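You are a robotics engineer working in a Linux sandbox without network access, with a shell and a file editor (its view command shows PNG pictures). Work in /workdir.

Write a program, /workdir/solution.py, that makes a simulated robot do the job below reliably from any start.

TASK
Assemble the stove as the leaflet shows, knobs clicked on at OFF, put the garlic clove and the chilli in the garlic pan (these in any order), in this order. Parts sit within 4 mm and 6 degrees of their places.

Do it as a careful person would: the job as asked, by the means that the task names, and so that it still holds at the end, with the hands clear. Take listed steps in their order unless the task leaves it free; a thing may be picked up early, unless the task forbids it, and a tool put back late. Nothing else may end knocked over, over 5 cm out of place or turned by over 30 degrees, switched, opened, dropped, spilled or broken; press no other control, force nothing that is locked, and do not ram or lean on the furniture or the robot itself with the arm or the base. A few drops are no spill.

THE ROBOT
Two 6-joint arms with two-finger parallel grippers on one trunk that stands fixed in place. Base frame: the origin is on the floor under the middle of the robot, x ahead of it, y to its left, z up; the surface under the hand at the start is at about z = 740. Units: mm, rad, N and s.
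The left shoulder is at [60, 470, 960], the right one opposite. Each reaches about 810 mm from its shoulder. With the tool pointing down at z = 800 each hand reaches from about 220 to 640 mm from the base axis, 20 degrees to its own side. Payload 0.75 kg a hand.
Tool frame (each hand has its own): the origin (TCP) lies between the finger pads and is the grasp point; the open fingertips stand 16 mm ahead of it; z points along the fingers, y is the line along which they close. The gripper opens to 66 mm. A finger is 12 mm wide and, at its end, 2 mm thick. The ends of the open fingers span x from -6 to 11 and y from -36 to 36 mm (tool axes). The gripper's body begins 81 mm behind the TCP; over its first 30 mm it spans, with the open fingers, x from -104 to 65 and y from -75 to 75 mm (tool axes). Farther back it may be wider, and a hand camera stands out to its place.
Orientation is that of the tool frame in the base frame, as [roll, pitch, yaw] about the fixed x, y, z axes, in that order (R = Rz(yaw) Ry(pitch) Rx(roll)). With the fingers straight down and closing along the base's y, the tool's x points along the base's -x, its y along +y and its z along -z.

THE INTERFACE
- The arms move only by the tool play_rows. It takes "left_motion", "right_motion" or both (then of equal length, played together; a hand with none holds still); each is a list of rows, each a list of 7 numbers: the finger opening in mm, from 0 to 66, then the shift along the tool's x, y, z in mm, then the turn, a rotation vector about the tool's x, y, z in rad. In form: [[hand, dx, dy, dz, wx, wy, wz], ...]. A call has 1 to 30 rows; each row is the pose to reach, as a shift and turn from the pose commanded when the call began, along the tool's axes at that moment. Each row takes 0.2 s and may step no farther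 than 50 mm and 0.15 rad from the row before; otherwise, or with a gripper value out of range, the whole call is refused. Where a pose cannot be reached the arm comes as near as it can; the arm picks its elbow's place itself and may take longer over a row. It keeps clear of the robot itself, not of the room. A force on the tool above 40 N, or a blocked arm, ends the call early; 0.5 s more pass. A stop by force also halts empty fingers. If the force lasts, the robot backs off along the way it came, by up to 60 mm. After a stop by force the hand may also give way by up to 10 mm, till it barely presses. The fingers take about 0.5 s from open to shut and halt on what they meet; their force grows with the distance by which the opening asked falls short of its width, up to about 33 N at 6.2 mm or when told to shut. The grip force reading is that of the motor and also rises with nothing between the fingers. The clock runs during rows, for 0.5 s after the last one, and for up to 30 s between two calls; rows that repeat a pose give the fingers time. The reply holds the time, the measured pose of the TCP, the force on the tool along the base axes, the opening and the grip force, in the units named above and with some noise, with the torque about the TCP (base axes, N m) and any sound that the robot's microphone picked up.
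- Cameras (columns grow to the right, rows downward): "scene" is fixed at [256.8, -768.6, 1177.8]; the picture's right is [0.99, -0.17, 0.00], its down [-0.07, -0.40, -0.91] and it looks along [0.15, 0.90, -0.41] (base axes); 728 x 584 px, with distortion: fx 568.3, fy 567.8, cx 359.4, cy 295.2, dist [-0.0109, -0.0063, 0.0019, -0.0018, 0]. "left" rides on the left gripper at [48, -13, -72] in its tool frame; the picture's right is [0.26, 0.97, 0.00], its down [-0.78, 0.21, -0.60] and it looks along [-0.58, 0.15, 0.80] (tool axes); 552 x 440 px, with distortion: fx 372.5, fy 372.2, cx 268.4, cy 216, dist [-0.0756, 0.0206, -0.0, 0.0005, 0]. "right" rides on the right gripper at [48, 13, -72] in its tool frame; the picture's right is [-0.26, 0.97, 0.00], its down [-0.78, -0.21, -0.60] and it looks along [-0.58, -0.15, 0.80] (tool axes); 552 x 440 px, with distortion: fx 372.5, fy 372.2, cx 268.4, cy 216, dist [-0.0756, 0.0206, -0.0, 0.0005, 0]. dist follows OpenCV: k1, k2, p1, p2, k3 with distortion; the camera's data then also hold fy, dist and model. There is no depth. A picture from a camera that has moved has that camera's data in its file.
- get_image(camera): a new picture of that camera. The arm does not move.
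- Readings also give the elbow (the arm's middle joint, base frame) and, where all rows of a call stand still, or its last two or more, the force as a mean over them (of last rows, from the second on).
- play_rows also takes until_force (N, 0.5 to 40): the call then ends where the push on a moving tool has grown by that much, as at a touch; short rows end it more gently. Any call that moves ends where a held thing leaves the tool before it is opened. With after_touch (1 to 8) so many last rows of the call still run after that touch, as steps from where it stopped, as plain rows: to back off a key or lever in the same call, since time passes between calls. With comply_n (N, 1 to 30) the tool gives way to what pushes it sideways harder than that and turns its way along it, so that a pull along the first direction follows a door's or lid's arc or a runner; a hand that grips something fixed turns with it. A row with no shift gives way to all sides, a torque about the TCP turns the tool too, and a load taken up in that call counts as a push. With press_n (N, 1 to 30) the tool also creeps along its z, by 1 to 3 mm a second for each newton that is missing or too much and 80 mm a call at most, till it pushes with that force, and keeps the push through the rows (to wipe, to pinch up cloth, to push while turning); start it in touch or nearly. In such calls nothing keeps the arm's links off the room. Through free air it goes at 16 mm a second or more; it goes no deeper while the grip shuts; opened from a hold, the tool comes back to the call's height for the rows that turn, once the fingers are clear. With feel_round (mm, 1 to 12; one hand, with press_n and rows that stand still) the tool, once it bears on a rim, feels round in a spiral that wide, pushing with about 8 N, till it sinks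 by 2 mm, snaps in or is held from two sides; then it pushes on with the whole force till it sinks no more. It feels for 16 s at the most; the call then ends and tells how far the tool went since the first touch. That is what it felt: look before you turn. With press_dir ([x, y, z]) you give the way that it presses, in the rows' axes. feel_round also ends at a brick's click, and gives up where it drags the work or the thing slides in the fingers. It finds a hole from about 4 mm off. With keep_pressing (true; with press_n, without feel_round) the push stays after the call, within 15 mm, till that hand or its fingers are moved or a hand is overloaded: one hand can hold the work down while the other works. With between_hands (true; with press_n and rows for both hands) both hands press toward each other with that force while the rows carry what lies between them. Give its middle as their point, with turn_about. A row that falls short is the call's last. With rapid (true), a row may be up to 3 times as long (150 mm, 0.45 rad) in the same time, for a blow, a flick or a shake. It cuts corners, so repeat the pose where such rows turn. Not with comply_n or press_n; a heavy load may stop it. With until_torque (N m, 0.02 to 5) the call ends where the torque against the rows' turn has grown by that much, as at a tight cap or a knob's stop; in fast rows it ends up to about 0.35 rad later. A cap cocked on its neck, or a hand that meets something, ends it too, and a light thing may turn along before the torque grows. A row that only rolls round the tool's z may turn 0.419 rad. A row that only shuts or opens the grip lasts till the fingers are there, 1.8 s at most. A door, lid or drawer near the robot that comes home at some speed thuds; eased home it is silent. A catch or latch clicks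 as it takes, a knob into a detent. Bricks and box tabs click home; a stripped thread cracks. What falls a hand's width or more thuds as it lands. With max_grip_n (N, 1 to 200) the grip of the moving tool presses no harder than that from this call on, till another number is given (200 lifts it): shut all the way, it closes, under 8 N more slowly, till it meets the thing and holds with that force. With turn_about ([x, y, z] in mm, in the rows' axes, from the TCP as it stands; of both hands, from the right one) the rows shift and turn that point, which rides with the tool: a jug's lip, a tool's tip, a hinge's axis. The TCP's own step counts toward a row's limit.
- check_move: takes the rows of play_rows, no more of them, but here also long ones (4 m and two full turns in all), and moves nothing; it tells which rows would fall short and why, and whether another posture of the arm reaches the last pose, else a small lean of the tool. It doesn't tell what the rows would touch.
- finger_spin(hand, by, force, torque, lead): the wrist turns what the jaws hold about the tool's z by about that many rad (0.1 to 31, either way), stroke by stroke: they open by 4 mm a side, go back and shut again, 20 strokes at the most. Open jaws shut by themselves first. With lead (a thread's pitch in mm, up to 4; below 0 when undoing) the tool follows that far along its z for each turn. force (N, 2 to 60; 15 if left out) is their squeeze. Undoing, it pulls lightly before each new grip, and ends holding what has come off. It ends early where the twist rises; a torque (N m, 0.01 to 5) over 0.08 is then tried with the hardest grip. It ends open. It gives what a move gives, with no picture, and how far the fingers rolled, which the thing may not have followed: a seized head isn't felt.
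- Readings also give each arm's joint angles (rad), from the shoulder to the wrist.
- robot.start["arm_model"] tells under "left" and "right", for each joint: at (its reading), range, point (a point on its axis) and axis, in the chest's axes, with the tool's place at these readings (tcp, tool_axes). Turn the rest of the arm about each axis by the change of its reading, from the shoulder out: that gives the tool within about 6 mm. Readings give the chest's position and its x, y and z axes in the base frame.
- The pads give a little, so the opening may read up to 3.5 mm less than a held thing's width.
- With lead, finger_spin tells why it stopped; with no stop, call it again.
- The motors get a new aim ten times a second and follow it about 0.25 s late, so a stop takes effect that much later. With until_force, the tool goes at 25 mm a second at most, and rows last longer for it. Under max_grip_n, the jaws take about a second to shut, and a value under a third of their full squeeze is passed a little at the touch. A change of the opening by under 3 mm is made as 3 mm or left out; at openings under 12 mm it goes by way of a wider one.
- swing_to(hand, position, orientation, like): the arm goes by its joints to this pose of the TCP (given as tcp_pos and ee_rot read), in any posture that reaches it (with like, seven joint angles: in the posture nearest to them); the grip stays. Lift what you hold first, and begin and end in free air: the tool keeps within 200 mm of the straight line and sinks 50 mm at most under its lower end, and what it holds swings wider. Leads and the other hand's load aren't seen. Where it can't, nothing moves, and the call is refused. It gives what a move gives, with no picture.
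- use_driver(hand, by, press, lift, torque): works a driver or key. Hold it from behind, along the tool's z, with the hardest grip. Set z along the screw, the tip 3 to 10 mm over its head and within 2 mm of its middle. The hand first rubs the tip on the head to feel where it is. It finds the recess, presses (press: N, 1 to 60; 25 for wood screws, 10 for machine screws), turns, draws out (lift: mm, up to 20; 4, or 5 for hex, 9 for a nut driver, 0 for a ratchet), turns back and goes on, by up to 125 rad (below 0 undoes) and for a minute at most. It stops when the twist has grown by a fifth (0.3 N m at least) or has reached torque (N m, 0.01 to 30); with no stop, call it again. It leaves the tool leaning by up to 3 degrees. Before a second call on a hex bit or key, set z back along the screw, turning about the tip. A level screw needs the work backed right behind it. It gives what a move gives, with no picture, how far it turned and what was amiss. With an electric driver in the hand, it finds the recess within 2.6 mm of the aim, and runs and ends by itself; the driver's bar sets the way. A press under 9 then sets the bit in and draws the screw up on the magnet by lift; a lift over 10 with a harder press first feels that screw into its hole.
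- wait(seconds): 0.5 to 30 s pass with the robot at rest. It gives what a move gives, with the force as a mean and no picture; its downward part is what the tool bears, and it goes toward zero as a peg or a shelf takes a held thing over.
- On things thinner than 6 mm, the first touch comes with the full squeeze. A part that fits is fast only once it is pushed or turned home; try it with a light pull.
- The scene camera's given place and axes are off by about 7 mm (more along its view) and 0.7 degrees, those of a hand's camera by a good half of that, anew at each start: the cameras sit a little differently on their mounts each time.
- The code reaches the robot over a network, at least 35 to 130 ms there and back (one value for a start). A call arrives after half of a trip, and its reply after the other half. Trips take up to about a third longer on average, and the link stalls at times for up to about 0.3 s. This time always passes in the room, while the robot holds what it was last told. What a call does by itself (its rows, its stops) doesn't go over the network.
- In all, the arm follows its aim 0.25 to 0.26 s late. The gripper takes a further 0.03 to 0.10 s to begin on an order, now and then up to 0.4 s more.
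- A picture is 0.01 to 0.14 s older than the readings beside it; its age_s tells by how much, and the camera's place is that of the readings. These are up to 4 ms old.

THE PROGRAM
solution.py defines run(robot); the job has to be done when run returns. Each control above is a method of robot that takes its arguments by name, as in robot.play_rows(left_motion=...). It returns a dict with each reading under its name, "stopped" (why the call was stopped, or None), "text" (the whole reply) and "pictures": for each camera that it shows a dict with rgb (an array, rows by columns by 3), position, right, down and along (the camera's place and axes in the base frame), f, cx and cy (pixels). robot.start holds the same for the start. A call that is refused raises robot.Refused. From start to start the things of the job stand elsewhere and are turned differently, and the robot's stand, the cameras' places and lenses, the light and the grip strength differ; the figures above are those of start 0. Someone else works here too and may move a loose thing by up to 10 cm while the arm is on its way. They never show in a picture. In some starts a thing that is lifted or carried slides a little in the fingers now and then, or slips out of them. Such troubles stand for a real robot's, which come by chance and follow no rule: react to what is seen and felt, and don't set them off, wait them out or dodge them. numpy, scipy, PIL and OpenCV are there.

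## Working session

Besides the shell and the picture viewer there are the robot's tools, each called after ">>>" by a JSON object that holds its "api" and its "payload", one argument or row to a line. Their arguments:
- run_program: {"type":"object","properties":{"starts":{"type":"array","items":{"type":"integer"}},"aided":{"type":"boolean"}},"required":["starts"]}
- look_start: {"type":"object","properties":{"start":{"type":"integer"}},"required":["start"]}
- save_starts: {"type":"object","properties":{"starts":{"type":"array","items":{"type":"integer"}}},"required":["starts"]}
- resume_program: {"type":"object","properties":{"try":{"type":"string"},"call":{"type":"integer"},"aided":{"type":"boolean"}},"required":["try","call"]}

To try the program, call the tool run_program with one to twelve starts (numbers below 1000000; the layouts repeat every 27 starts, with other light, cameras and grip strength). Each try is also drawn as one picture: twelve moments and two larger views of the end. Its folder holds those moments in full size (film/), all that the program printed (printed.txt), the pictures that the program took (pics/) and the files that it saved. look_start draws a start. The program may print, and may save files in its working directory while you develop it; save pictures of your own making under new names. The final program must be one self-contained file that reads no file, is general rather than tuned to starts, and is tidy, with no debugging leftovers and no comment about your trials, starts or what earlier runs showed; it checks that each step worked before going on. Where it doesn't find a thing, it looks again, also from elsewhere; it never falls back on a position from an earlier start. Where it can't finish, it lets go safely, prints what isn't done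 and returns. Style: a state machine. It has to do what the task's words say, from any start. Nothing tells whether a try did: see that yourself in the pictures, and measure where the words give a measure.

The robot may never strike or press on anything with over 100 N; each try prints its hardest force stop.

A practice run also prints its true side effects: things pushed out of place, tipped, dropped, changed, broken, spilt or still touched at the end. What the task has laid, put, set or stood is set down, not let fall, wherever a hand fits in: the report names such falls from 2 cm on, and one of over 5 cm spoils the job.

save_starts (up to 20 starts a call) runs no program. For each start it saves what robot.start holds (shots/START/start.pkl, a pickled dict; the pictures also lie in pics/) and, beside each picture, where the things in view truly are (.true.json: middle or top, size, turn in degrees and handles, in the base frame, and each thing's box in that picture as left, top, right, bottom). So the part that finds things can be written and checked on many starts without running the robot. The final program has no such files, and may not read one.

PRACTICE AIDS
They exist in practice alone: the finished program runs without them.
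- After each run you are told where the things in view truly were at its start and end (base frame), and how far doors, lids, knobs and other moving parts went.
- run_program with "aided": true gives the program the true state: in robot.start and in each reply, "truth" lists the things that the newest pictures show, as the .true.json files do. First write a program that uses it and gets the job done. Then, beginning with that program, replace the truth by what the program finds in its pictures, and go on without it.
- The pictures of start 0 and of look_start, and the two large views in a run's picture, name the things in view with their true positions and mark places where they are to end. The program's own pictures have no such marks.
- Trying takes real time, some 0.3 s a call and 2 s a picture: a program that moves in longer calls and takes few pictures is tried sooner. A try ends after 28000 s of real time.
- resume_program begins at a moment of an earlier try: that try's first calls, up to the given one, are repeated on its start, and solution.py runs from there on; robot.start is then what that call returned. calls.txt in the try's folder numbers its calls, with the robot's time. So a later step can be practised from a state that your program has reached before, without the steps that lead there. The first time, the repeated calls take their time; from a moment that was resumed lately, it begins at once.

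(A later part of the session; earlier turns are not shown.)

>>> {"api": "run_program", "payload": {
  "starts": [30011,31237,32458,33679,34802,35923,36044,37165,38286,39407,40528,41649]
}}

```text
start 30011: the program ran to its end; ended at 1574 s after 779 calls; force stops 0; side effects: none; picture: runs/063_start30011/film.png
truly, at the start (base frame, mm): table stove body middle [409.0, 279.0, 780.0], turned -91.0 degrees; drip bowl middle [634.0, -98.0, 757.0], turned -93.0 degrees; large burner head middle [340.0, -37.0, 766.0], turned -93.0 degrees; large burner cap middle [433.0, -205.0, 749.0], turned -93.0 degrees; pan support middle [606.0, 653.0, 761.0], turned -90.0 degrees; drip bowl middle [463.0, -89.0, 757.0], turned -93.0 degrees; small burner head middle [668.0, -220.0, 766.0], turned -93.0 degrees; small burner cap middle [336.0, -117.0, 749.0], turned -93.0 degrees; pan support middle [398.0, 652.0, 761.0], turned -90.0 degrees; stirring spoon middle [575.0, -278.0, 757.0], turned -93.0 degrees; garlic pan middle [710.0, 230.0, 770.0], turned -94.0 degrees; stove knob middle [332.0, -192.0, 756.0], turned -68.0 degrees; stove knob middle [329.0, -257.0, 756.0], turned -133.0 degrees; garlic clove middle [504.0, -211.0, 753.0], turned -23.0 degrees; pan top [715.0, 294.0, 744.0], turned -94.0 degrees; chilli middle [589.0, -214.0, 752.0], turned 2.0 degrees
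truly, at the end (base frame, mm): table stove body middle [409.0, 279.0, 780.0], turned -91.0 degrees; drip bowl middle [441.0, 150.0, 805.0], turned -64.0 degrees; large burner head middle [446.0, 408.0, 807.0], turned -51.0 degrees; large burner cap middle [446.0, 408.0, 827.0], turned -153.0 degrees; pan support middle [441.0, 149.0, 827.0], turned 179.0 degrees; drip bowl middle [447.0, 406.0, 805.0], turned -51.0 degrees; small burner head middle [442.0, 148.0, 807.0], turned -138.0 degrees; small burner cap middle [443.0, 147.0, 827.0], turned -78.0 degrees; pan support middle [445.0, 409.0, 827.0], turned -90.0 degrees; stirring spoon middle [409.0, 279.0, 816.0], turned -90.0 degrees; garlic pan middle [406.0, 97.0, 874.0], turned -124.0 degrees; stove knob middle [306.0, 410.0, 823.0], turned -91.0 degrees; stove knob middle [303.0, 150.0, 823.0], turned -91.0 degrees; garlic clove middle [423.0, 159.0, 857.0], turned 60.0 degrees; pan top [441.0, 150.0, 848.0], turned -124.0 degrees; chilli middle [454.0, 142.0, 855.0], turned 60.0 degrees
All done.

start 31237: the program ran to its end; ended at 1494 s after 799 calls; force stops 0; side effects: none; picture: runs/063_start31237/film.png
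truly, at the start (base frame, mm): table stove body middle [417.0, 206.0, 780.0], turned -91.0 degrees; drip bowl middle [631.0, -172.0, 757.0], turned -91.0 degrees; large burner head middle [334.0, -123.0, 766.0], turned -91.0 degrees; large burner cap middle [434.0, -286.0, 749.0], turned -91.0 degrees; pan support middle [609.0, 580.0, 761.0], turned -90.0 degrees; drip bowl middle [459.0, -169.0, 757.0], turned -91.0 degrees; small burner head middle [669.0, -292.0, 766.0], turned -91.0 degrees; small burner cap middle [333.0, -203.0, 749.0], turned -91.0 degrees; pan support middle [401.0, 580.0, 761.0], turned -90.0 degrees; stirring spoon middle [579.0, -354.0, 757.0], turned -91.0 degrees; garlic pan middle [711.0, 165.0, 770.0], turned -87.0 degrees; stove knob middle [332.0, -278.0, 756.0], turned -66.0 degrees; stove knob middle [332.0, -343.0, 756.0], turned -131.0 degrees; garlic clove middle [505.0, -290.0, 753.0], turned -21.0 degrees; pan top [708.0, 229.0, 744.0], turned -87.0 degrees; chilli middle [590.0, -290.0, 752.0], turned 4.0 degrees
truly, at the end (base frame, mm): table stove body middle [417.0, 206.0, 780.0], turned -91.0 degrees; drip bowl middle [452.0, 78.0, 805.0], turned -61.0 degrees; large burner head middle [453.0, 336.0, 807.0], turned -31.0 degrees; large burner cap middle [454.0, 336.0, 827.0], turned -17.0 degrees; pan support middle [452.0, 75.0, 827.0], turned 179.0 degrees; drip bowl middle [454.0, 334.0, 805.0], turned -34.0 degrees; small burner head middle [451.0, 76.0, 807.0], turned -31.0 degrees; small burner cap middle [450.0, 76.0, 827.0], turned -57.0 degrees; pan support middle [453.0, 337.0, 827.0], turned -91.0 degrees; stirring spoon middle [419.0, 206.0, 816.0], turned -90.0 degrees; garlic pan middle [414.0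, 24.0, 874.0], turned -126.0 degrees; stove knob middle [315.0, 337.0, 823.0], turned -90.0 degrees; stove knob middle [312.0, 77.0, 823.0], turned -90.0 degrees; garlic clove middle [440.0, 96.0, 856.0], turned 38.0 degrees; pan top [452.0, 76.0, 848.0], turned -126.0 degrees; chilli middle [442.0, 59.0, 856.0], turned -29.0 degrees
All done.

start 32458: the program ran to its end; ended at 1471 s after 769 calls; force stops 0; side effects: none; picture: runs/063_start32458/film.png
truly, at the start (base frame, mm): table stove body middle [464.0, 279.0, 780.0], turned -91.0 degrees; drip bowl middle [630.0, -75.0, 757.0], turned -90.0 degrees; large burner head middle [333.0, -30.0, 766.0], turned -90.0 degrees; large burner cap middle [435.0, -192.0, 749.0], turned -90.0 degrees; pan support middle [602.0, 665.0, 761.0], turned -94.0 degrees; drip bowl middle [458.0, -75.0, 757.0], turned -90.0 degrees; small burner head middle [670.0, -195.0, 766.0], turned -90.0 degrees; small burner cap middle [333.0, -110.0, 749.0], turned -90.0 degrees; pan support middle [394.0, 679.0, 761.0], turned -94.0 degrees; stirring spoon middle [581.0, -258.0, 757.0], turned -90.0 degrees; garlic pan middle [710.0, 226.0, 770.0], turned -90.0 degrees; stove knob middle [333.0, -185.0, 756.0], turned -65.0 degrees; stove knob middle [333.0, -250.0, 756.0], turned -130.0 degrees; garlic clove middle [506.0, -195.0, 753.0], turned -20.0 degrees; pan top [710.0, 290.0, 744.0], turned -90.0 degrees; chilli middle [591.0, -194.0, 752.0], turned 5.0 degrees
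truly, at the end (base frame, mm): table stove body middle [463.0, 278.0, 780.0], turned -91.0 degrees; drip bowl middle [497.0, 150.0, 805.0], turned -73.0 degrees; pan support middle [496.0, 149.0, 827.0], turned 179.0 degrees; small burner head middle [497.0, 148.0, 807.0], turned -45.0 degrees; small burner cap middle [497.0, 148.0, 827.0], turned -60.0 degrees; pan support middle [500.0, 409.0, 827.0], turned -91.0 degrees; stirring spoon middle [464.0, 277.0, 816.0], turned -91.0 degrees; garlic pan middle [458.0, 97.0, 874.0], turned -127.0 degrees; stove knob middle [357.0, 149.0, 823.0], turned -90.0 degrees; garlic clove middle [492.0, 179.0, 856.0], turned 12.0 degrees; pan top [497.0, 148.0, 848.0], turned -127.0 degrees; chilli middle [485.0, 138.0, 855.0], turned -46.0 degrees; dishcloth middle [414.0, -503.0, 753.0], its own corners [[555.0, -470.0, 741.0], [494.0, -615.0, 741.0], [298.0, -498.0, 741.0], [350.0, -342.0, 741.0]], 41% lying open; grate tray middle [498.0, 672.0, 746.0], turned -94.0 degrees; burner parts tray middle [505.0, -140.0, 746.0], turned -90.0 degrees; basket middle [720.0, -505.0, 760.0], turned -90.0 degrees
All done.

start 33679: the program ran to its end; ended at 1316 s after 711 calls; force stops 0; side effects: none; picture: runs/063_start33679/film.png
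truly, at the start (base frame, mm): table stove body middle [408.0, 325.0, 780.0], turned -91.0 degrees; drip bowl middle [580.0, -25.0, 757.0], turned -90.0 degrees; large burner head middle [283.0, 20.0, 766.0], turned -90.0 degrees; large burner cap middle [385.0, -142.0, 749.0], turned -90.0 degrees; pan support middle [552.0, 701.0, 761.0], turned -91.0 degrees; drip bowl middle [408.0, -25.0, 757.0], turned -90.0 degrees; small burner head middle [620.0, -145.0, 766.0], turned -90.0 degrees; small burner cap middle [283.0, -60.0, 749.0], turned -90.0 degrees; pan support middle [344.0, 705.0, 761.0], turned -91.0 degrees; stirring spoon middle [531.0, -208.0, 757.0], turned -90.0 degrees; garlic pan middle [665.0, 241.0, 770.0], turned -89.0 degrees; stove knob middle [283.0, -135.0, 756.0], turned -65.0 degrees; stove knob middle [283.0, -200.0, 756.0], turned -130.0 degrees; garlic clove middle [456.0, -145.0, 753.0], turned -20.0 degrees; pan top [664.0, 305.0, 744.0], turned -89.0 degrees; chilli middle [541.0, -144.0, 752.0], turned 5.0 degrees
truly, at the end (base frame, mm): table stove body middle [408.0, 325.0, 780.0], turned -91.0 degrees; drip bowl middle [443.0, 197.0, 805.0], turned -46.0 degrees; pan support middle [442.0, 194.0, 827.0], turned 179.0 degrees; drip bowl middle [445.0, 453.0, 805.0], turned -34.0 degrees; small burner head middle [441.0, 195.0, 807.0], turned -30.0 degrees; pan support middle [444.0, 454.0, 827.0], turned -90.0 degrees; stirring spoon middle [407.0, 326.0, 816.0], turned -90.0 degrees; garlic pan middle [404.0, 142.0, 874.0], turned -125.0 degrees; stove knob middle [302.0, 196.0, 823.0], turned -91.0 degrees; garlic clove middle [426.0, 194.0, 857.0], turned -123.0 degrees; pan top [440.0, 195.0, 848.0], turned -125.0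 degrees; chilli middle [460.0, 185.0, 855.0], turned 61.0 degrees; dishcloth middle [364.0, -453.0, 753.0], its own corners [[505.0, -420.0, 741.0], [444.0, -565.0, 741.0], [248.0, -448.0, 741.0], [300.0, -292.0, 741.0]], 41% lying open; grate tray middle [448.0, 703.0, 746.0], turned -91.0 degrees; basket middle [670.0, -455.0, 760.0], turned -90.0 degrees; burner parts tray middle [455.0, -90.0, 746.0], turned -90.0 degrees
All done.

start 34802: the program ran to its end; ended at 1330 s after 697 calls; force stops 0; side effects: none; picture: runs/063_start34802/film.png
truly, at the start (base frame, mm): table stove body middle [431.0, 299.0, 780.0], turned -89.0 degrees; drip bowl middle [632.0, -88.0, 757.0], turned -93.0 degrees; large burner head middle [338.0, -28.0, 766.0], turned -93.0 degrees; large burner cap middle [432.0, -195.0, 749.0], turned -93.0 degrees; pan support middle [610.0, 679.0, 761.0], turned -92.0 degrees; drip bowl middle [460.0, -79.0, 757.0], turned -93.0 degrees; small burner head middle [666.0, -210.0, 766.0], turned -93.0 degrees; small burner cap middle [334.0, -108.0, 749.0], turned -93.0 degrees; pan support middle [402.0, 688.0, 761.0], turned -92.0 degrees; stirring spoon middle [574.0, -268.0, 757.0], turned -93.0 degrees; garlic pan middle [710.0, 228.0, 770.0], turned -93.0 degrees; stove knob middle [330.0, -183.0, 756.0], turned -68.0 degrees; stove knob middle [327.0, -248.0, 756.0], turned -133.0 degrees; garlic clove middle [502.0, -202.0, 753.0], turned -23.0 degrees; pan top [713.0, 292.0, 744.0], turned -93.0 degrees; chilli middle [587.0, -205.0, 752.0], turned 2.0 degrees
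truly, at the end (base frame, mm): table stove body middle [431.0, 299.0, 780.0], turned -89.0 degrees; drip bowl middle [466.0, 169.0, 805.0], turned -44.0 degrees; pan support middle [469.0, 171.0, 827.0], turned -179.0 degrees; small burner head middle [468.0, 170.0, 807.0], turned -30.0 degrees; small burner cap middle [469.0, 169.0, 827.0], turned -63.0 degrees; pan support middle [465.0, 430.0, 827.0], turned -89.0 degrees; stirring spoon middle [433.0, 299.0, 816.0], turned -89.0 degrees; garlic pan middle [431.0, 117.0, 874.0], turned -124.0 degrees; stove knob middle [329.0, 168.0, 823.0], turned -89.0 degrees; garlic clove middle [451.0, 179.0, 857.0], turned 64.0 degrees; pan top [466.0, 170.0, 848.0], turned -124.0 degrees; chilli middle [487.0, 160.0, 856.0], turned 62.0 degrees; dishcloth middle [414.0, -503.0, 753.0], its own corners [[555.0, -470.0, 741.0], [494.0, -615.0, 741.0], [298.0, -498.0, 741.0], [350.0, -342.0, 741.0]], 41% lying open; burner parts tray middle [504.0, -147.0, 746.0], turned -93.0 degrees; basket middle [720.0, -505.0, 760.0], turned -90.0 degrees
All done.

start 35923: the program ran to its end; ended at 1975 s after 990 calls; force stops 0; side effects: none; picture: runs/063_start35923/film.png
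truly, at the start (base frame, mm): table stove body middle [434.0, 195.0, 780.0], turned -87.0 degrees; drip bowl middle [631.0, -195.0, 757.0], turned -93.0 degrees; large burner head middle [337.0, -133.0, 766.0], turned -93.0 degrees; large burner cap middle [429.0, -300.0, 749.0], turned -93.0 degrees; pan support middle [611.0, 577.0, 761.0], turned -91.0 degrees; drip bowl middle [459.0, -185.0, 757.0], turned -93.0 degrees; small burner head middle [664.0, -317.0, 766.0], turned -93.0 degrees; small burner cap middle [332.0, -213.0, 749.0], turned -93.0 degrees; pan support middle [403.0, 581.0, 761.0], turned -91.0 degrees; stirring spoon middle [571.0, -375.0, 757.0], turned -93.0 degrees; garlic pan middle [709.0, 134.0, 770.0], turned -86.0 degrees; stove knob middle [328.0, -287.0, 756.0], turned -68.0 degrees; stove knob middle [324.0, -352.0, 756.0], turned -133.0 degrees; garlic clove middle [500.0, -307.0, 753.0], turned -23.0 degrees; pan top [704.0, 198.0, 744.0], turned -86.0 degrees; chilli middle [585.0, -311.0, 752.0], turned 2.0 degrees
truly, at the end (base frame, mm): table stove body middle [434.0, 195.0, 780.0], turned -87.0 degrees; drip bowl middle [477.0, 68.0, 805.0], turned -2.0 degrees; large burner head middle [463.0, 326.0, 807.0], turned -32.0 degrees; large burner cap middle [463.0, 325.0, 827.0], turned -20.0 degrees; pan support middle [475.0, 66.0, 827.0], turned -178.0 degrees; drip bowl middle [462.0, 328.0, 805.0], turned -59.0 degrees; small burner head middle [475.0, 66.0, 807.0], turned -32.0 degrees; pan support middle [463.0, 325.0, 827.0], turned -87.0 degrees; stirring spoon middle [435.0, 194.0, 816.0], turned -87.0 degrees; garlic pan middle [440.0, 11.0, 874.0], turned -123.0 degrees; stove knob middle [324.0, 320.0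, 823.0], turned -87.0 degrees; stove knob middle [336.0, 60.0, 823.0], turned -87.0 degrees; garlic clove middle [475.0, 87.0, 857.0], turned 9.0 degrees; pan top [474.0, 65.0, 848.0], turned -123.0 degrees; chilli middle [462.0, 50.0, 856.0], turned -41.0 degrees; dishcloth middle [414.0, -603.0, 753.0], its own corners [[555.0, -570.0, 741.0], [494.0, -715.0, 741.0], [298.0, -598.0, 741.0], [350.0, -442.0, 741.0]], 41% lying open
All done.

start 36044: the program ran to its end; ended at 1542 s after 822 calls; force stops 0; side effects: none; picture: runs/063_start36044/film.png
truly, at the start (base frame, mm): table stove body middle [431.0, 299.0, 780.0], turned -89.0 degrees; drip bowl middle [632.0, -88.0, 757.0], turned -93.0 degrees; large burner head middle [338.0, -28.0, 766.0], turned -93.0 degrees; large burner cap middle [432.0, -195.0, 749.0], turned -93.0 degrees; pan support middle [610.0, 679.0, 761.0], turned -92.0 degrees; drip bowl middle [460.0, -79.0, 757.0], turned -93.0 degrees; small burner head middle [666.0, -210.0, 766.0], turned -93.0 degrees; small burner cap middle [334.0, -108.0, 749.0], turned -93.0 degrees; pan support middle [402.0, 688.0, 761.0], turned -92.0 degrees; stirring spoon middle [574.0, -268.0, 757.0], turned -93.0 degrees; garlic pan middle [710.0, 228.0, 770.0], turned -93.0 degrees; stove knob middle [330.0, -183.0, 756.0], turned -68.0 degrees; stove knob middle [327.0, -248.0, 756.0], turned -133.0 degrees; garlic clove middle [502.0, -202.0, 753.0], turned -23.0 degrees; pan top [713.0, 292.0, 744.0], turned -93.0 degrees; chilli middle [587.0, -205.0, 752.0], turned 2.0 degrees
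truly, at the end (base frame, mm): table stove body middle [431.0, 299.0, 780.0], turned -89.0 degrees; drip bowl middle [470.0, 170.0, 805.0], turned -80.0 degrees; large burner head middle [464.0, 430.0, 807.0], turned -33.0 degrees; large burner cap middle [464.0, 430.0, 827.0], turned 178.0 degrees; pan support middle [468.0, 169.0, 827.0], turned -180.0 degrees; drip bowl middle [465.0, 427.0, 805.0], turned -50.0 degrees; small burner head middle [468.0, 169.0, 807.0], turned -29.0 degrees; pan support middle [463.0, 428.0, 827.0], turned -179.0 degrees; stirring spoon middle [432.0, 300.0, 816.0], turned -89.0 degrees; garlic pan middle [432.0, 115.0, 874.0], turned -123.0 degrees; stove knob middle [326.0, 428.0, 823.0], turned -89.0 degrees; garlic clove middle [449.0, 179.0, 857.0], turned 61.0 degrees; pan top [467.0, 169.0, 848.0], turned -123.0 degrees; chilli middle [484.0, 160.0, 856.0], turned 61.0 degrees; dishcloth middle [414.0, -503.0, 753.0], its own corners [[555.0, -470.0, 741.0], [494.0, -615.0, 741.0], [298.0, -498.0, 741.0], [350.0, -342.0, 741.0]], 41% lying open; grate tray middle [506.0, 684.0, 746.0], turned -92.0 degrees
All done.

start 37165: the program ran to its end; ended at 1496 s after 772 calls; force stops 0; side effects: none; picture: runs/063_start37165/film.png
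truly, at the start (base frame, mm): table stove body middle [434.0, 195.0, 780.0], turned -87.0 degrees; drip bowl middle [631.0, -195.0, 757.0], turned -93.0 degrees; large burner head middle [337.0, -133.0, 766.0], turned -93.0 degrees; large burner cap middle [429.0, -300.0, 749.0], turned -93.0 degrees; pan support middle [611.0, 577.0, 761.0], turned -91.0 degrees; drip bowl middle [459.0, -185.0, 757.0], turned -93.0 degrees; small burner head middle [664.0, -317.0, 766.0], turned -93.0 degrees; small burner cap middle [332.0, -213.0, 749.0], turned -93.0 degrees; pan support middle [403.0, 581.0, 761.0], turned -91.0 degrees; stirring spoon middle [571.0, -375.0, 757.0], turned -93.0 degrees; garlic pan middle [709.0, 134.0, 770.0], turned -86.0 degrees; stove knob middle [328.0, -287.0, 756.0], turned -68.0 degrees; stove knob middle [324.0, -352.0, 756.0], turned -133.0 degrees; garlic clove middle [500.0, -307.0, 753.0], turned -23.0 degrees; pan top [704.0, 198.0, 744.0], turned -86.0 degrees; chilli middle [585.0, -311.0, 752.0], turned 2.0 degrees
truly, at the end (base frame, mm): table stove body middle [434.0, 195.0, 780.0], turned -87.0 degrees; drip bowl middle [476.0, 68.0, 805.0], turned -80.0 degrees; large burner head middle [463.0, 326.0, 807.0], turned -32.0 degrees; large burner cap middle [464.0, 327.0, 827.0], turned -19.0 degrees; pan support middle [476.0, 66.0, 827.0], turned -177.0 degrees; drip bowl middle [463.0, 327.0, 805.0], turned -59.0 degrees; pan support middle [464.0, 326.0, 827.0], turned -88.0 degrees; stirring spoon middle [434.0, 194.0, 816.0], turned -87.0 degrees; garlic pan middle [440.0, 12.0, 874.0], turned -124.0 degrees; stove knob middle [324.0, 320.0, 823.0], turned -87.0 degrees; stove knob middle [336.0, 60.0, 823.0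], turned -88.0 degrees; garlic clove middle [475.0, 87.0, 857.0], turned 9.0 degrees; pan top [476.0, 65.0, 848.0], turned -124.0 degrees; chilli middle [464.0, 51.0, 856.0], turned -40.0 degrees; dishcloth middle [414.0, -603.0, 753.0], its own corners [[555.0, -570.0, 741.0], [494.0, -715.0, 741.0], [298.0, -598.0, 741.0], [350.0, -442.0, 741.0]], 41% lying open; grate tray middle [507.0, 579.0, 746.0], turned -91.0 degrees
All done.

start 38286: the program ran to its end; ended at 1311 s after 679 calls; force stops 0; side effects: none; picture: runs/063_start38286/film.png
truly, at the start (base frame, mm): table stove body middle [429.0, 287.0, 780.0], turned -89.0 degrees; drip bowl middle [627.0, -80.0, 757.0], turned -91.0 degrees; large burner head middle [330.0, -31.0, 766.0], turned -91.0 degrees; large burner cap middle [430.0, -194.0, 749.0], turned -91.0 degrees; pan support middle [605.0, 669.0, 761.0], turned -93.0 degrees; drip bowl middle [455.0, -78.0, 757.0], turned -91.0 degrees; small burner head middle [665.0, -200.0, 766.0], turned -91.0 degrees; small burner cap middle [329.0, -111.0, 749.0], turned -91.0 degrees; pan support middle [397.0, 679.0, 761.0], turned -93.0 degrees; stirring spoon middle [575.0, -262.0, 757.0], turned -91.0 degrees; garlic pan middle [717.0, 193.0, 770.0], turned -91.0 degrees; stove knob middle [328.0, -186.0, 756.0], turned -66.0 degrees; stove knob middle [327.0, -251.0, 756.0], turned -131.0 degrees; garlic clove middle [501.0, -198.0, 753.0], turned -21.0 degrees; pan top [717.0, 257.0, 744.0], turned -91.0 degrees; chilli middle [586.0, -198.0, 752.0], turned 4.0 degrees
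truly, at the end (base frame, mm): table stove body middle [429.0, 286.0, 780.0], turned -89.0 degrees; drip bowl middle [469.0, 158.0, 805.0], turned -75.0 degrees; large burner head middle [462.0, 417.0, 807.0], turned -31.0 degrees; large burner cap middle [463.0, 417.0, 827.0], turned 179.0 degrees; pan support middle [466.0, 156.0, 827.0], turned -179.0 degrees; drip bowl middle [463.0, 416.0, 805.0], turned -48.0 degrees; small burner head middle [466.0, 157.0, 807.0], turned -29.0 degrees; small burner cap middle [466.0, 156.0, 827.0], turned -56.0 degrees; pan support middle [463.0, 417.0, 827.0], turned -89.0 degrees; stirring spoon middle [429.0, 286.0, 816.0], turned -89.0 degrees; garlic pan middle [430.0, 105.0, 874.0], turned -126.0 degrees; stove knob middle [323.0, 415.0, 823.0], turned -89.0 degrees; stove knob middle [328.0, 155.0, 823.0], turned -89.0 degrees; garlic clove middle [460.0, 178.0, 857.0], turned 21.0 degrees; pan top [468.0, 157.0, 848.0], turned -126.0 degrees; chilli middle [460.0, 146.0, 856.0], turned -48.0 degrees
All done.

start 39407: the program ran to its end; ended at 1331 s after 730 calls; force stops 0; side effects: none; picture: runs/063_start39407/film.png
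truly, at the start (base frame, mm): table stove body middle [409.0, 279.0, 780.0], turned -91.0 degrees; drip bowl middle [634.0, -98.0, 757.0], turned -93.0 degrees; large burner head middle [340.0, -37.0, 766.0], turned -93.0 degrees; large burner cap middle [434.0, -204.0, 749.0], turned -93.0 degrees; pan support middle [606.0, 654.0, 761.0], turned -90.0 degrees; drip bowl middle [463.0, -89.0, 757.0], turned -93.0 degrees; small burner head middle [668.0, -220.0, 766.0], turned -93.0 degrees; small burner cap middle [336.0, -117.0, 749.0], turned -93.0 degrees; pan support middle [398.0, 652.0, 761.0], turned -90.0 degrees; stirring spoon middle [575.0, -278.0, 757.0], turned -93.0 degrees; garlic pan middle [710.0, 230.0, 770.0], turned -94.0 degrees; stove knob middle [332.0, -192.0, 756.0], turned -68.0 degrees; stove knob middle [329.0, -257.0, 756.0], turned -133.0 degrees; garlic clove middle [504.0, -211.0, 753.0], turned -23.0 degrees; pan top [715.0, 294.0, 744.0], turned -94.0 degrees; chilli middle [589.0, -214.0, 752.0], turned 2.0 degrees
truly, at the end (base frame, mm): table stove body middle [409.0, 278.0, 780.0], turned -91.0 degrees; drip bowl middle [443.0, 150.0, 805.0], turned -63.0 degrees; pan support middle [443.0, 147.0, 827.0], turned 179.0 degrees; drip bowl middle [447.0, 410.0, 805.0], turned -50.0 degrees; small burner head middle [442.0, 148.0, 807.0], turned -30.0 degrees; small burner cap middle [442.0, 148.0, 827.0], turned -78.0 degrees; pan support middle [446.0, 409.0, 827.0], turned -91.0 degrees; stirring spoon middle [408.0, 278.0, 816.0], turned -90.0 degrees; garlic pan middle [403.0, 96.0, 874.0], turned -125.0 degrees; stove knob middle [307.0, 410.0, 823.0], turned -91.0 degrees; stove knob middle [303.0, 150.0, 823.0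], turned -90.0 degrees; garlic clove middle [434.0, 189.0, 858.0], turned 143.0 degrees; pan top [440.0, 148.0, 848.0], turned -125.0 degrees; chilli middle [432.0, 138.0, 855.0], turned -47.0 degrees; dishcloth middle [414.0, -503.0, 753.0], its own corners [[555.0, -469.0, 741.0], [495.0, -614.0, 741.0], [299.0, -498.0, 741.0], [350.0, -342.0, 741.0]], 41% lying open; grate tray middle [502.0, 653.0, 746.0], turned -90.0 degrees
All done.

start 40528: the program ran to its end; ended at 1519 s after 823 calls; force stops 0; side effects: none; picture: runs/063_start40528/film.png
truly, at the start (base frame, mm): table stove body middle [411.0, 182.0, 780.0], turned -94.0 degrees; drip bowl middle [630.0, -175.0, 757.0], turned -90.0 degrees; large burner head middle [333.0, -130.0, 766.0], turned -90.0 degrees; large burner cap middle [435.0, -292.0, 749.0], turned -90.0 degrees; pan support middle [610.0, 584.0, 761.0], turned -90.0 degrees; drip bowl middle [458.0, -175.0, 757.0], turned -90.0 degrees; small burner head middle [670.0, -295.0, 766.0], turned -90.0 degrees; small burner cap middle [333.0, -210.0, 749.0], turned -90.0 degrees; pan support middle [402.0, 583.0, 761.0], turned -90.0 degrees; stirring spoon middle [581.0, -358.0, 757.0], turned -90.0 degrees; garlic pan middle [706.0, 193.0, 770.0], turned -90.0 degrees; stove knob middle [333.0, -285.0, 756.0], turned -65.0 degrees; stove knob middle [333.0, -350.0, 756.0], turned -130.0 degrees; garlic clove middle [506.0, -295.0, 753.0], turned -20.0 degrees; pan top [705.0, 257.0, 744.0], turned -90.0 degrees; chilli middle [591.0, -294.0, 752.0], turned 5.0 degrees
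truly, at the end (base frame, mm): table stove body middle [411.0, 182.0, 780.0], turned -94.0 degrees; drip bowl middle [438.0, 53.0, 805.0], turned 0.0 degrees; pan support middle [439.0, 49.0, 827.0], turned 176.0 degrees; small burner head middle [438.0, 50.0, 807.0], turned -48.0 degrees; small burner cap middle [438.0, 51.0, 827.0], turned 136.0 degrees; pan support middle [454.0, 309.0, 827.0], turned -94.0 degrees; stirring spoon middle [410.0, 182.0, 816.0], turned -93.0 degrees; garlic pan middle [398.0, -1.0, 874.0], turned -129.0 degrees; stove knob middle [299.0, 59.0, 823.0], turned -94.0 degrees; stove knob middle [315.0, 319.0, 823.0], turned -95.0 degrees; garlic clove middle [439.0, 69.0, 857.0], turned 0.0 degrees; pan top [439.0, 49.0, 848.0], turned -129.0 degrees; chilli middle [449.0, 39.0, 856.0], turned 44.0 degrees; dishcloth middle [414.0, -603.0, 753.0], its own corners [[555.0, -570.0, 741.0], [494.0, -715.0, 741.0], [298.0, -598.0, 741.0], [350.0, -442.0, 741.0]], 41% lying open; grate tray middle [506.0, 584.0, 746.0], turned -90.0 degrees; burner parts tray middle [505.0, -240.0, 746.0], turned -90.0 degrees
All done.

start 41649: the program ran to its end; ended at 1440 s after 743 calls; force stops 0; side effects: none; picture: runs/063_start41649/film.png
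truly, at the start (base frame, mm): table stove body middle [460.0, 276.0, 780.0], turned -91.0 degrees; drip bowl middle [633.0, -109.0, 757.0], turned -90.0 degrees; large burner head middle [336.0, -64.0, 766.0], turned -90.0 degrees; large burner cap middle [438.0, -226.0, 749.0], turned -90.0 degrees; pan support middle [612.0, 678.0, 761.0], turned -92.0 degrees; drip bowl middle [461.0, -109.0, 757.0], turned -90.0 degrees; small burner head middle [673.0, -229.0, 766.0], turned -90.0 degrees; small burner cap middle [336.0, -144.0, 749.0], turned -90.0 degrees; pan support middle [404.0, 687.0, 761.0], turned -92.0 degrees; stirring spoon middle [583.0, -292.0, 757.0], turned -90.0 degrees; garlic pan middle [707.0, 241.0, 770.0], turned -90.0 degrees; stove knob middle [336.0, -219.0, 756.0], turned -65.0 degrees; stove knob middle [336.0, -284.0, 756.0], turned -130.0 degrees; garlic clove middle [508.0, -229.0, 753.0], turned -20.0 degrees; pan top [707.0, 305.0, 744.0], turned -90.0 degrees; chilli middle [594.0, -228.0, 752.0], turned 5.0 degrees
truly, at the end (base frame, mm): table stove body middle [460.0, 276.0, 780.0], turned -91.0 degrees; drip bowl middle [496.0, 145.0, 805.0], turned -62.0 degrees; large burner head middle [497.0, 405.0, 807.0], turned -27.0 degrees; pan support middle [494.0, 145.0, 827.0], turned 180.0 degrees; drip bowl middle [497.0, 403.0, 805.0], turned -46.0 degrees; small burner head middle [494.0, 145.0, 807.0], turned -26.0 degrees; pan support middle [497.0, 405.0, 827.0], turned -91.0 degrees; stirring spoon middle [460.0, 274.0, 816.0], turned -90.0 degrees; garlic pan middle [455.0, 94.0, 874.0], turned -127.0 degrees; stove knob middle [355.0, 147.0, 823.0], turned -91.0 degrees; garlic clove middle [490.0, 166.0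, 857.0], turned 18.0 degrees; pan top [494.0, 145.0, 848.0], turned -127.0 degrees; chilli middle [489.0, 127.0, 856.0], turned -14.0 degrees; dishcloth middle [414.0, -503.0, 753.0], its own corners [[555.0, -470.0, 741.0], [494.0, -615.0, 741.0], [298.0, -498.0, 741.0], [350.0, -342.0, 741.0]], 41% lying open; grate tray middle [508.0, 683.0, 746.0], turned -92.0 degrees; burner parts tray middle [508.0, -174.0, 746.0], turned -90.0 degrees
All done.
```

```bash
cd /workdir && cat /tmp/meas.py && ls runs | tail -14 && ls runs/063_start30011 && cmp solution.py /tmp/solution_v44.py && echo same
```

```text
import numpy as np,re,sys
rng=np.random.default_rng(0); N=100000
SEAT={'drip bowl':(35,130,805),'head':(35,130,807),'cap':(35,130,827),'pan support':(35,130,827),'stove knob':(-104,130,823),'stirring spoon':(0,0,816),'pan':(35,130,848)}
for line in open(sys.argv[1]):
    s,rest=line.split(' ',1); T=[(n.strip(),np.array(eval(p)),float(a)) for n,p,a in re.findall(r'([a-z ]+?) (?:middle|top) (\[[^\]]*\]), turned (-?[\d.]+)',rest)]
    _,(x,y,_),a=T[0]
    X=x+rng.uniform(-.5,.5,N);Y=y+rng.uniform(-.5,.5,N);A=np.radians(a+90+rng.uniform(-.5,.5,N)); c,sn=np.cos(A),np.sin(A)
    def loc(p):
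        px=p[0]+rng.uniform(-.5,.5,N)-X;py=p[1]+rng.uniform(-.5,.5,N)-Y
        return c*px+sn*py,-sn*px+c*py
    w=np.ones(N)
    for n,p,_ in T:
        u,v=loc(p)
        if 'knob' in n: w*=np.exp(-((u+104)**2+(abs(v)-130)**2)/(2*.25**2))
        if 'head' in n: w*=np.exp(-((u-35)**2+(abs(v)-130)**2)/(2*.6**2))
    w/=w.sum(); o=[]
    for n,p,ang in T[1:]:
        k=n.split()[-1] if 'burner' in n else n
        u,v=loc(p)
        if k in SEAT:
            sx,sy,sz=SEAT[k]; d=np.sqrt((u-sx)**2+(abs(v)-sy)**2+(p[2]-sz)**2); m=(w*d).sum()
            tw={'pan':(ang-a+35+180)%360-180,'pan support':(ang-a+45)%90-45,'stove knob':(ang-a+180)%360-180,'stirring spoon':(ang-a+180)%360-180}.get(k,0)
            o.append('%s%s %.1f%s%s'%(k.split()[-1],'' if not sy else 'L' if v[0]>0 else 'S',m,'/%d°'%tw if abs(tw)>1.5 else '','!!' if m>3.8 or abs(tw)>5 else ''))
        elif k in('garlic clove','chilli'): o.append('%s r%.0f z%.0f'%(k[:6],(w*np.hypot(u-35,v+130)).sum(),p[2]))
    print(s,' '.join(o))
062_start4
062_start8
063_start30011
063_start31237
063_start32458
063_start33679
063_start34802
063_start35923
063_start36044
063_start37165
063_start38286
063_start39407
063_start40528
063_start41649
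calls.txt
film
film.png
pics
printed.txt
solution.py
same
```

```bash
mkdir -p /tmp/ends && cat > /tmp/ends/063.txt <<'EOF'
30011 table stove body middle [409.0, 279.0, 780.0], turned -91.0 degrees; drip bowl middle [441.0, 150.0, 805.0], turned -64.0 degrees; large burner head middle [446.0, 408.0, 807.0], turned -51.0 degrees; large burner cap middle [446.0, 408.0, 827.0], turned -153.0 degrees; pan support middle [441.0, 149.0, 827.0], turned 179.0 degrees; drip bowl middle [447.0, 406.0, 805.0], turned -51.0 degrees; small burner head middle [442.0, 148.0, 807.0], turned -138.0 degrees; small burner cap middle [443.0, 147.0, 827.0], turned -78.0 degrees; pan support middle [445.0, 409.0, 827.0], turned -90.0 degrees; stirring spoon middle [409.0, 279.0, 816.0], turned -90.0 degrees; garlic pan middle [406.0, 97.0, 874.0], turned -124.0 degrees; stove knob middle [306.0, 410.0, 823.0], turned -91.0 degrees; stove knob middle [303.0, 150.0, 823.0], turned -91.0 degrees; garlic clove middle [423.0, 159.0, 857.0], turned 60.0 degrees; pan top [441.0, 150.0, 848.0], turned -124.0 degrees; chilli middle [454.0, 142.0, 855.0], turned 60.0 degrees
31237 table stove body middle [417.0, 206.0, 780.0], turned -91.0 degrees; drip bowl middle [452.0, 78.0, 805.0], turned -61.0 degrees; large burner head middle [453.0, 336.0, 807.0], turned -31.0 degrees; large burner cap middle [454.0, 336.0, 827.0], turned -17.0 degrees; pan support middle [452.0, 75.0, 827.0], turned 179.0 degrees; drip bowl middle [454.0, 334.0, 805.0], turned -34.0 degrees; small burner head middle [451.0, 76.0, 807.0], turned -31.0 degrees; small burner cap middle [450.0, 76.0, 827.0], turned -57.0 degrees; pan support middle [453.0, 337.0, 827.0], turned -91.0 degrees; stirring spoon middle [419.0, 206.0,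 816.0], turned -90.0 degrees; garlic pan middle [414.0, 24.0, 874.0], turned -126.0 degrees; stove knob middle [315.0, 337.0, 823.0], turned -90.0 degrees; stove knob middle [312.0, 77.0, 823.0], turned -90.0 degrees; garlic clove middle [440.0, 96.0, 856.0], turned 38.0 degrees; pan top [452.0, 76.0, 848.0], turned -126.0 degrees; chilli middle [442.0, 59.0, 856.0], turned -29.0 degrees
32458 table stove body middle [463.0, 278.0, 780.0], turned -91.0 degrees; drip bowl middle [497.0, 150.0, 805.0], turned -73.0 degrees; pan support middle [496.0, 149.0, 827.0], turned 179.0 degrees; small burner head middle [497.0, 148.0, 807.0], turned -45.0 degrees; small burner cap middle [497.0, 148.0, 827.0], turned -60.0 degrees; pan support middle [500.0, 409.0, 827.0], turned -91.0 degrees; stirring spoon middle [464.0, 277.0, 816.0], turned -91.0 degrees; garlic pan middle [458.0, 97.0, 874.0], turned -127.0 degrees; stove knob middle [357.0, 149.0, 823.0], turned -90.0 degrees; garlic clove middle [492.0, 179.0, 856.0], turned 12.0 degrees; pan top [497.0, 148.0, 848.0], turned -127.0 degrees; chilli middle [485.0, 138.0, 855.0], turned -46.0 degrees
33679 table stove body middle [408.0, 325.0, 780.0], turned -91.0 degrees; drip bowl middle [443.0, 197.0, 805.0], turned -46.0 degrees; pan support middle [442.0, 194.0, 827.0], turned 179.0 degrees; drip bowl middle [445.0, 453.0, 805.0], turned -34.0 degrees; small burner head middle [441.0, 195.0, 807.0], turned -30.0 degrees; pan support middle [444.0, 454.0, 827.0], turned -90.0 degrees; stirring spoon middle [407.0, 326.0, 816.0], turned -90.0 degrees; garlic pan middle [404.0, 142.0, 874.0], turned -125.0 degrees; stove knob middle [302.0, 196.0, 823.0], turned -91.0 degrees; garlic clove middle [426.0, 194.0, 857.0], turned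 -123.0 degrees; pan top [440.0, 195.0, 848.0], turned -125.0 degrees; chilli middle [460.0, 185.0, 855.0], turned 61.0 degrees
34802 table stove body middle [431.0, 299.0, 780.0], turned -89.0 degrees; drip bowl middle [466.0, 169.0, 805.0], turned -44.0 degrees; pan support middle [469.0, 171.0, 827.0], turned -179.0 degrees; small burner head middle [468.0, 170.0, 807.0], turned -30.0 degrees; small burner cap middle [469.0, 169.0, 827.0], turned -63.0 degrees; pan support middle [465.0, 430.0, 827.0], turned -89.0 degrees; stirring spoon middle [433.0, 299.0, 816.0], turned -89.0 degrees; garlic pan middle [431.0, 117.0, 874.0], turned -124.0 degrees; stove knob middle [329.0, 168.0, 823.0], turned -89.0 degrees; garlic clove middle [451.0, 179.0, 857.0], turned 64.0 degrees; pan top [466.0, 170.0, 848.0], turned -124.0 degrees; chilli middle [487.0, 160.0, 856.0], turned 62.0 degrees
35923 table stove body middle [434.0, 195.0, 780.0], turned -87.0 degrees; drip bowl middle [477.0, 68.0, 805.0], turned -2.0 degrees; large burner head middle [463.0, 326.0, 807.0], turned -32.0 degrees; large burner cap middle [463.0, 325.0, 827.0], turned -20.0 degrees; pan support middle [475.0, 66.0, 827.0], turned -178.0 degrees; drip bowl middle [462.0, 328.0, 805.0], turned -59.0 degrees; small burner head middle [475.0, 66.0, 807.0], turned -32.0 degrees; pan support middle [463.0, 325.0, 827.0], turned -87.0 degrees; stirring spoon middle [435.0, 194.0, 816.0], turned -87.0 degrees; garlic pan middle [440.0, 11.0, 874.0], turned -123.0 degrees; stove knob middle [324.0, 320.0, 823.0], turned -87.0 degrees; stove knob middle [336.0, 60.0, 823.0], turned -87.0 degrees; garlic clove middle [475.0, 87.0, 857.0], turned 9.0 degrees; pan top [474.0, 65.0, 848.0], turned -123.0 degrees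; chilli middle [462.0, 50.0, 856.0], turned -41.0 degrees
36044 table stove body middle [431.0, 299.0, 780.0], turned -89.0 degrees; drip bowl middle [470.0, 170.0, 805.0], turned -80.0 degrees; large burner head middle [464.0, 430.0, 807.0], turned -33.0 degrees; large burner cap middle [464.0, 430.0, 827.0], turned 178.0 degrees; pan support middle [468.0, 169.0, 827.0], turned -180.0 degrees; drip bowl middle [465.0, 427.0, 805.0], turned -50.0 degrees; small burner head middle [468.0, 169.0, 807.0], turned -29.0 degrees; pan support middle [463.0, 428.0, 827.0], turned -179.0 degrees; stirring spoon middle [432.0, 300.0, 816.0], turned -89.0 degrees; garlic pan middle [432.0, 115.0, 874.0], turned -123.0 degrees; stove knob middle [326.0, 428.0, 823.0], turned -89.0 degrees; garlic clove middle [449.0, 179.0, 857.0], turned 61.0 degrees; pan top [467.0, 169.0, 848.0], turned -123.0 degrees; chilli middle [484.0, 160.0, 856.0], turned 61.0 degrees
37165 table stove body middle [434.0, 195.0, 780.0], turned -87.0 degrees; drip bowl middle [476.0, 68.0, 805.0], turned -80.0 degrees; large burner head middle [463.0, 326.0, 807.0], turned -32.0 degrees; large burner cap middle [464.0, 327.0, 827.0], turned -19.0 degrees; pan support middle [476.0, 66.0, 827.0], turned -177.0 degrees; drip bowl middle [463.0, 327.0, 805.0], turned -59.0 degrees; pan support middle [464.0, 326.0, 827.0], turned -88.0 degrees; stirring spoon middle [434.0, 194.0, 816.0], turned -87.0 degrees; garlic pan middle [440.0, 12.0, 874.0], turned -124.0 degrees; stove knob middle [324.0, 320.0, 823.0], turned -87.0 degrees; stove knob middle [336.0, 60.0, 823.0], turned -88.0 degrees; garlic clove middle [475.0, 87.0, 857.0], turned 9.0 degrees; pan top [476.0, 65.0, 848.0], turned -124.0 degrees;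 chilli middle [464.0, 51.0, 856.0], turned -40.0 degrees
38286 table stove body middle [429.0, 286.0, 780.0], turned -89.0 degrees; drip bowl middle [469.0, 158.0, 805.0], turned -75.0 degrees; large burner head middle [462.0, 417.0, 807.0], turned -31.0 degrees; large burner cap middle [463.0, 417.0, 827.0], turned 179.0 degrees; pan support middle [466.0, 156.0, 827.0], turned -179.0 degrees; drip bowl middle [463.0, 416.0, 805.0], turned -48.0 degrees; small burner head middle [466.0, 157.0, 807.0], turned -29.0 degrees; small burner cap middle [466.0, 156.0, 827.0], turned -56.0 degrees; pan support middle [463.0, 417.0, 827.0], turned -89.0 degrees; stirring spoon middle [429.0, 286.0, 816.0], turned -89.0 degrees; garlic pan middle [430.0, 105.0, 874.0], turned -126.0 degrees; stove knob middle [323.0, 415.0, 823.0], turned -89.0 degrees; stove knob middle [328.0, 155.0, 823.0], turned -89.0 degrees; garlic clove middle [460.0, 178.0, 857.0], turned 21.0 degrees; pan top [468.0, 157.0, 848.0], turned -126.0 degrees; chilli middle [460.0, 146.0, 856.0], turned -48.0 degrees
39407 table stove body middle [409.0, 278.0, 780.0], turned -91.0 degrees; drip bowl middle [443.0, 150.0, 805.0], turned -63.0 degrees; pan support middle [443.0, 147.0, 827.0], turned 179.0 degrees; drip bowl middle [447.0, 410.0, 805.0], turned -50.0 degrees; small burner head middle [442.0, 148.0, 807.0], turned -30.0 degrees; small burner cap middle [442.0, 148.0, 827.0], turned -78.0 degrees; pan support middle [446.0, 409.0, 827.0], turned -91.0 degrees; stirring spoon middle [408.0, 278.0, 816.0], turned -90.0 degrees; garlic pan middle [403.0, 96.0, 874.0], turned -125.0 degrees; stove knob middle [307.0, 410.0, 823.0], turned -91.0 degrees; stove knob middle [303.0, 150.0, 823.0], turned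 -90.0 degrees; garlic clove middle [434.0, 189.0, 858.0], turned 143.0 degrees; pan top [440.0, 148.0, 848.0], turned -125.0 degrees; chilli middle [432.0, 138.0, 855.0], turned -47.0 degrees
40528 table stove body middle [411.0, 182.0, 780.0], turned -94.0 degrees; drip bowl middle [438.0, 53.0, 805.0], turned 0.0 degrees; pan support middle [439.0, 49.0, 827.0], turned 176.0 degrees; small burner head middle [438.0, 50.0, 807.0], turned -48.0 degrees; small burner cap middle [438.0, 51.0, 827.0], turned 136.0 degrees; pan support middle [454.0, 309.0, 827.0], turned -94.0 degrees; stirring spoon middle [410.0, 182.0, 816.0], turned -93.0 degrees; garlic pan middle [398.0, -1.0, 874.0], turned -129.0 degrees; stove knob middle [299.0, 59.0, 823.0], turned -94.0 degrees; stove knob middle [315.0, 319.0, 823.0], turned -95.0 degrees; garlic clove middle [439.0, 69.0, 857.0], turned 0.0 degrees; pan top [439.0, 49.0, 848.0], turned -129.0 degrees; chilli middle [449.0, 39.0, 856.0], turned 44.0 degrees
41649 table stove body middle [460.0, 276.0, 780.0], turned -91.0 degrees; drip bowl middle [496.0, 145.0, 805.0], turned -62.0 degrees; large burner head middle [497.0, 405.0, 807.0], turned -27.0 degrees; pan support middle [494.0, 145.0, 827.0], turned 180.0 degrees; drip bowl middle [497.0, 403.0, 805.0], turned -46.0 degrees; small burner head middle [494.0, 145.0, 807.0], turned -26.0 degrees; pan support middle [497.0, 405.0, 827.0], turned -91.0 degrees; stirring spoon middle [460.0, 274.0, 816.0], turned -90.0 degrees; garlic pan middle [455.0, 94.0, 874.0], turned -127.0 degrees; stove knob middle [355.0, 147.0, 823.0], turned -91.0 degrees; garlic clove middle [490.0, 166.0, 857.0], turned 18.0 degrees; pan top [494.0, 145.0, 848.0], turned -127.0 degrees; chilli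 middle [489.0, 127.0, 856.0], turned -14.0 degrees
EOF
python3 /tmp/meas.py /tmp/ends/063.txt
```

```text
30011 bowlS 2.0 headL 0.8 capL 0.8 supportS 1.4 bowlL 2.9 headS 0.6 capS 1.7 supportL 0.9 spoon 0.5 knobL 0.6 knobS 0.5 garlic r22 z857 panS 2.0/2° chilli r13 z855
31237 bowlS 2.6 headL 0.8 capL 0.7 supportS 1.4 bowlL 1.7 headS 0.6 capS 1.0 supportL 1.5 spoon 1.8 knobL 0.6 knobS 0.5 garlic r23 z856 panS 1.2 chilli r19 z856
32458 bowlS 2.6 supportS 1.6 headS 0.9 capS 0.9 supportL 1.7 spoon 1.5 knobS 0.6 garlic r32 z856 panS 0.9 chilli r15 z855
33679 bowlS 3.1 supportS 1.1 bowlL 1.6 headS 0.7 supportL 0.9 spoon 1.4 knobS 0.6 garlic r15 z857 panS 1.3 chilli r21 z855
34802 bowlS 2.1 supportS 1.7 headS 0.6 capS 1.4 supportL 1.0 spoon 2.0 knobS 0.6 garlic r19 z857 panS 2.0 chilli r21 z856
35923 bowlS 2.6 headL 0.5 capL 1.3 supportS 0.7 bowlL 2.0 headS 0.7 supportL 1.3 spoon 1.4 knobL 0.5 knobS 0.5 garlic r20 z857 panS 1.8 chilli r21 z856
36044 bowlS 2.4 headL 0.9 capL 0.9 supportS 0.8 bowlL 2.6 headS 0.8 supportL 2.3 spoon 1.3 knobL 0.6 garlic r21 z857 panS 1.0 chilli r19 z856
37165 bowlS 1.8 headL 0.6 capL 1.4 supportS 1.3 bowlL 0.8 supportL 1.2 spoon 0.9 knobL 0.5 knobS 0.5 garlic r20 z857 panS 2.0/-2° chilli r19 z856
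38286 bowlS 2.8 headL 0.5 capL 1.0 supportS 1.2 bowlL 1.3 headS 0.6 capS 1.1 supportL 1.0 spoon 0.6 knobL 0.6 knobS 0.7 garlic r22 z857 panS 1.6/-2° chilli r13 z856
39407 bowlS 2.6 supportS 1.3 bowlL 2.6 headS 0.6 capS 0.6 supportL 1.4 spoon 1.1 knobL 0.5 knobS 0.5 garlic r42 z858 panS 2.0 chilli r14 z855
40528 bowlS 2.8 supportS 1.9 headS 0.6 capS 0.9 supportL 0.9 spoon 1.0 knobS 0.5 knobL 0.7 garlic r19 z857 panS 1.9 chilli r16 z856
41649 bowlS 2.3 headL 0.7 supportS 0.6 bowlL 2.4 headS 0.7 supportL 0.7 spoon 1.8 knobS 0.5 garlic r21 z857 panS 0.6 chilli r19 z856
```

```bash
cd /workdir && for d in runs/063_*; do echo "$d $(wc -l < $d/calls.txt) pics $(ls $d/pics | grep -c png) | $(tr '\n' '|' < $d/printed.txt)"; done; head -30 runs/063_start35923/calls.txt; ls runs/063_start35923/film; cat /tmp/sheet.py; grep -c . runs/063_*/calls.txt >/dev/null; grep -h -i -o -E "thud[a-z]*|click[a-z]*|stopped[^,;]*|left the tool|leaves[^,;]*" runs/063_*/calls.txt | sort | uniq -c
```

```text
runs/063_start30011 779 pics 162 | All done.|
runs/063_start31237 799 pics 168 | All done.|
runs/063_start32458 769 pics 169 | All done.|
runs/063_start33679 711 pics 150 | All done.|
runs/063_start34802 697 pics 146 | All done.|
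runs/063_start35923 990 pics 217 | All done.|
runs/063_start36044 822 pics 165 | All done.|
runs/063_start37165 772 pics 165 | All done.|
runs/063_start38286 679 pics 137 | All done.|
runs/063_start39407 730 pics 151 | All done.|
runs/063_start40528 823 pics 180 | All done.|
runs/063_start41649 743 pics 154 | All done.|
1 0.8 s swing_to
2 1.7 s swing_to
3 2.9 s play_rows
4 4.8 s play_rows
5 4.9 s get_image
6 7.1 s play_rows
7 7.2 s get_image
8 13.1 s play_rows
9 13.2 s get_image
10 18.5 s play_rows
11 18.6 s get_image
12 21.7 s play_rows
13 21.9 s get_image
14 25.1 s play_rows
15 25.2 s get_image
16 31.9 s play_rows
17 34.4 s play_rows
18 34.5 s get_image
19 38.6 s play_rows
20 38.7 s get_image
21 42.4 s play_rows
22 42.5 s get_image
23 49.2 s play_rows
24 50.4 s play_rows
25 50.5 s get_image
26 53.4 s play_rows
27 53.5 s get_image
28 60.2 s play_rows
29 66.9 s play_rows
30 70.9 s play_rows
00_0s.png
01_60s.png
02_111s.png
03_188s.png
04_300s.png
05_470s.png
06_648s.png
07_898s.png
08_1109s.png
09_1365s.png
10_1630s.png
11_1975s.png
import sys,glob
from PIL import Image, ImageDraw
out,d,a,b=sys.argv[1],sys.argv[2],int(sys.argv[3]),int(sys.argv[4])
fs=sorted(glob.glob(d+'/pics/*.png'),key=lambda f:int(f.split('/')[-1].split('_')[0]))[a:b]
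W,H,C=int(sys.argv[5]) if len(sys.argv)>5 else 200,0,0
H=W*440//552; C=2000//W
im=Image.new('RGB',(W*C,H*((len(fs)+C-1)//C)))
for i,f in enumerate(fs):
    p=Image.open(f).convert('RGB').resize((W,H))
    ImageDraw.Draw(p).text((3,3),f.split('/')[-1][:-4],fill=(0,255,255))
    im.paste(p,(i%C*W,i//C*H))
im.save(out); print(len(fs))
```

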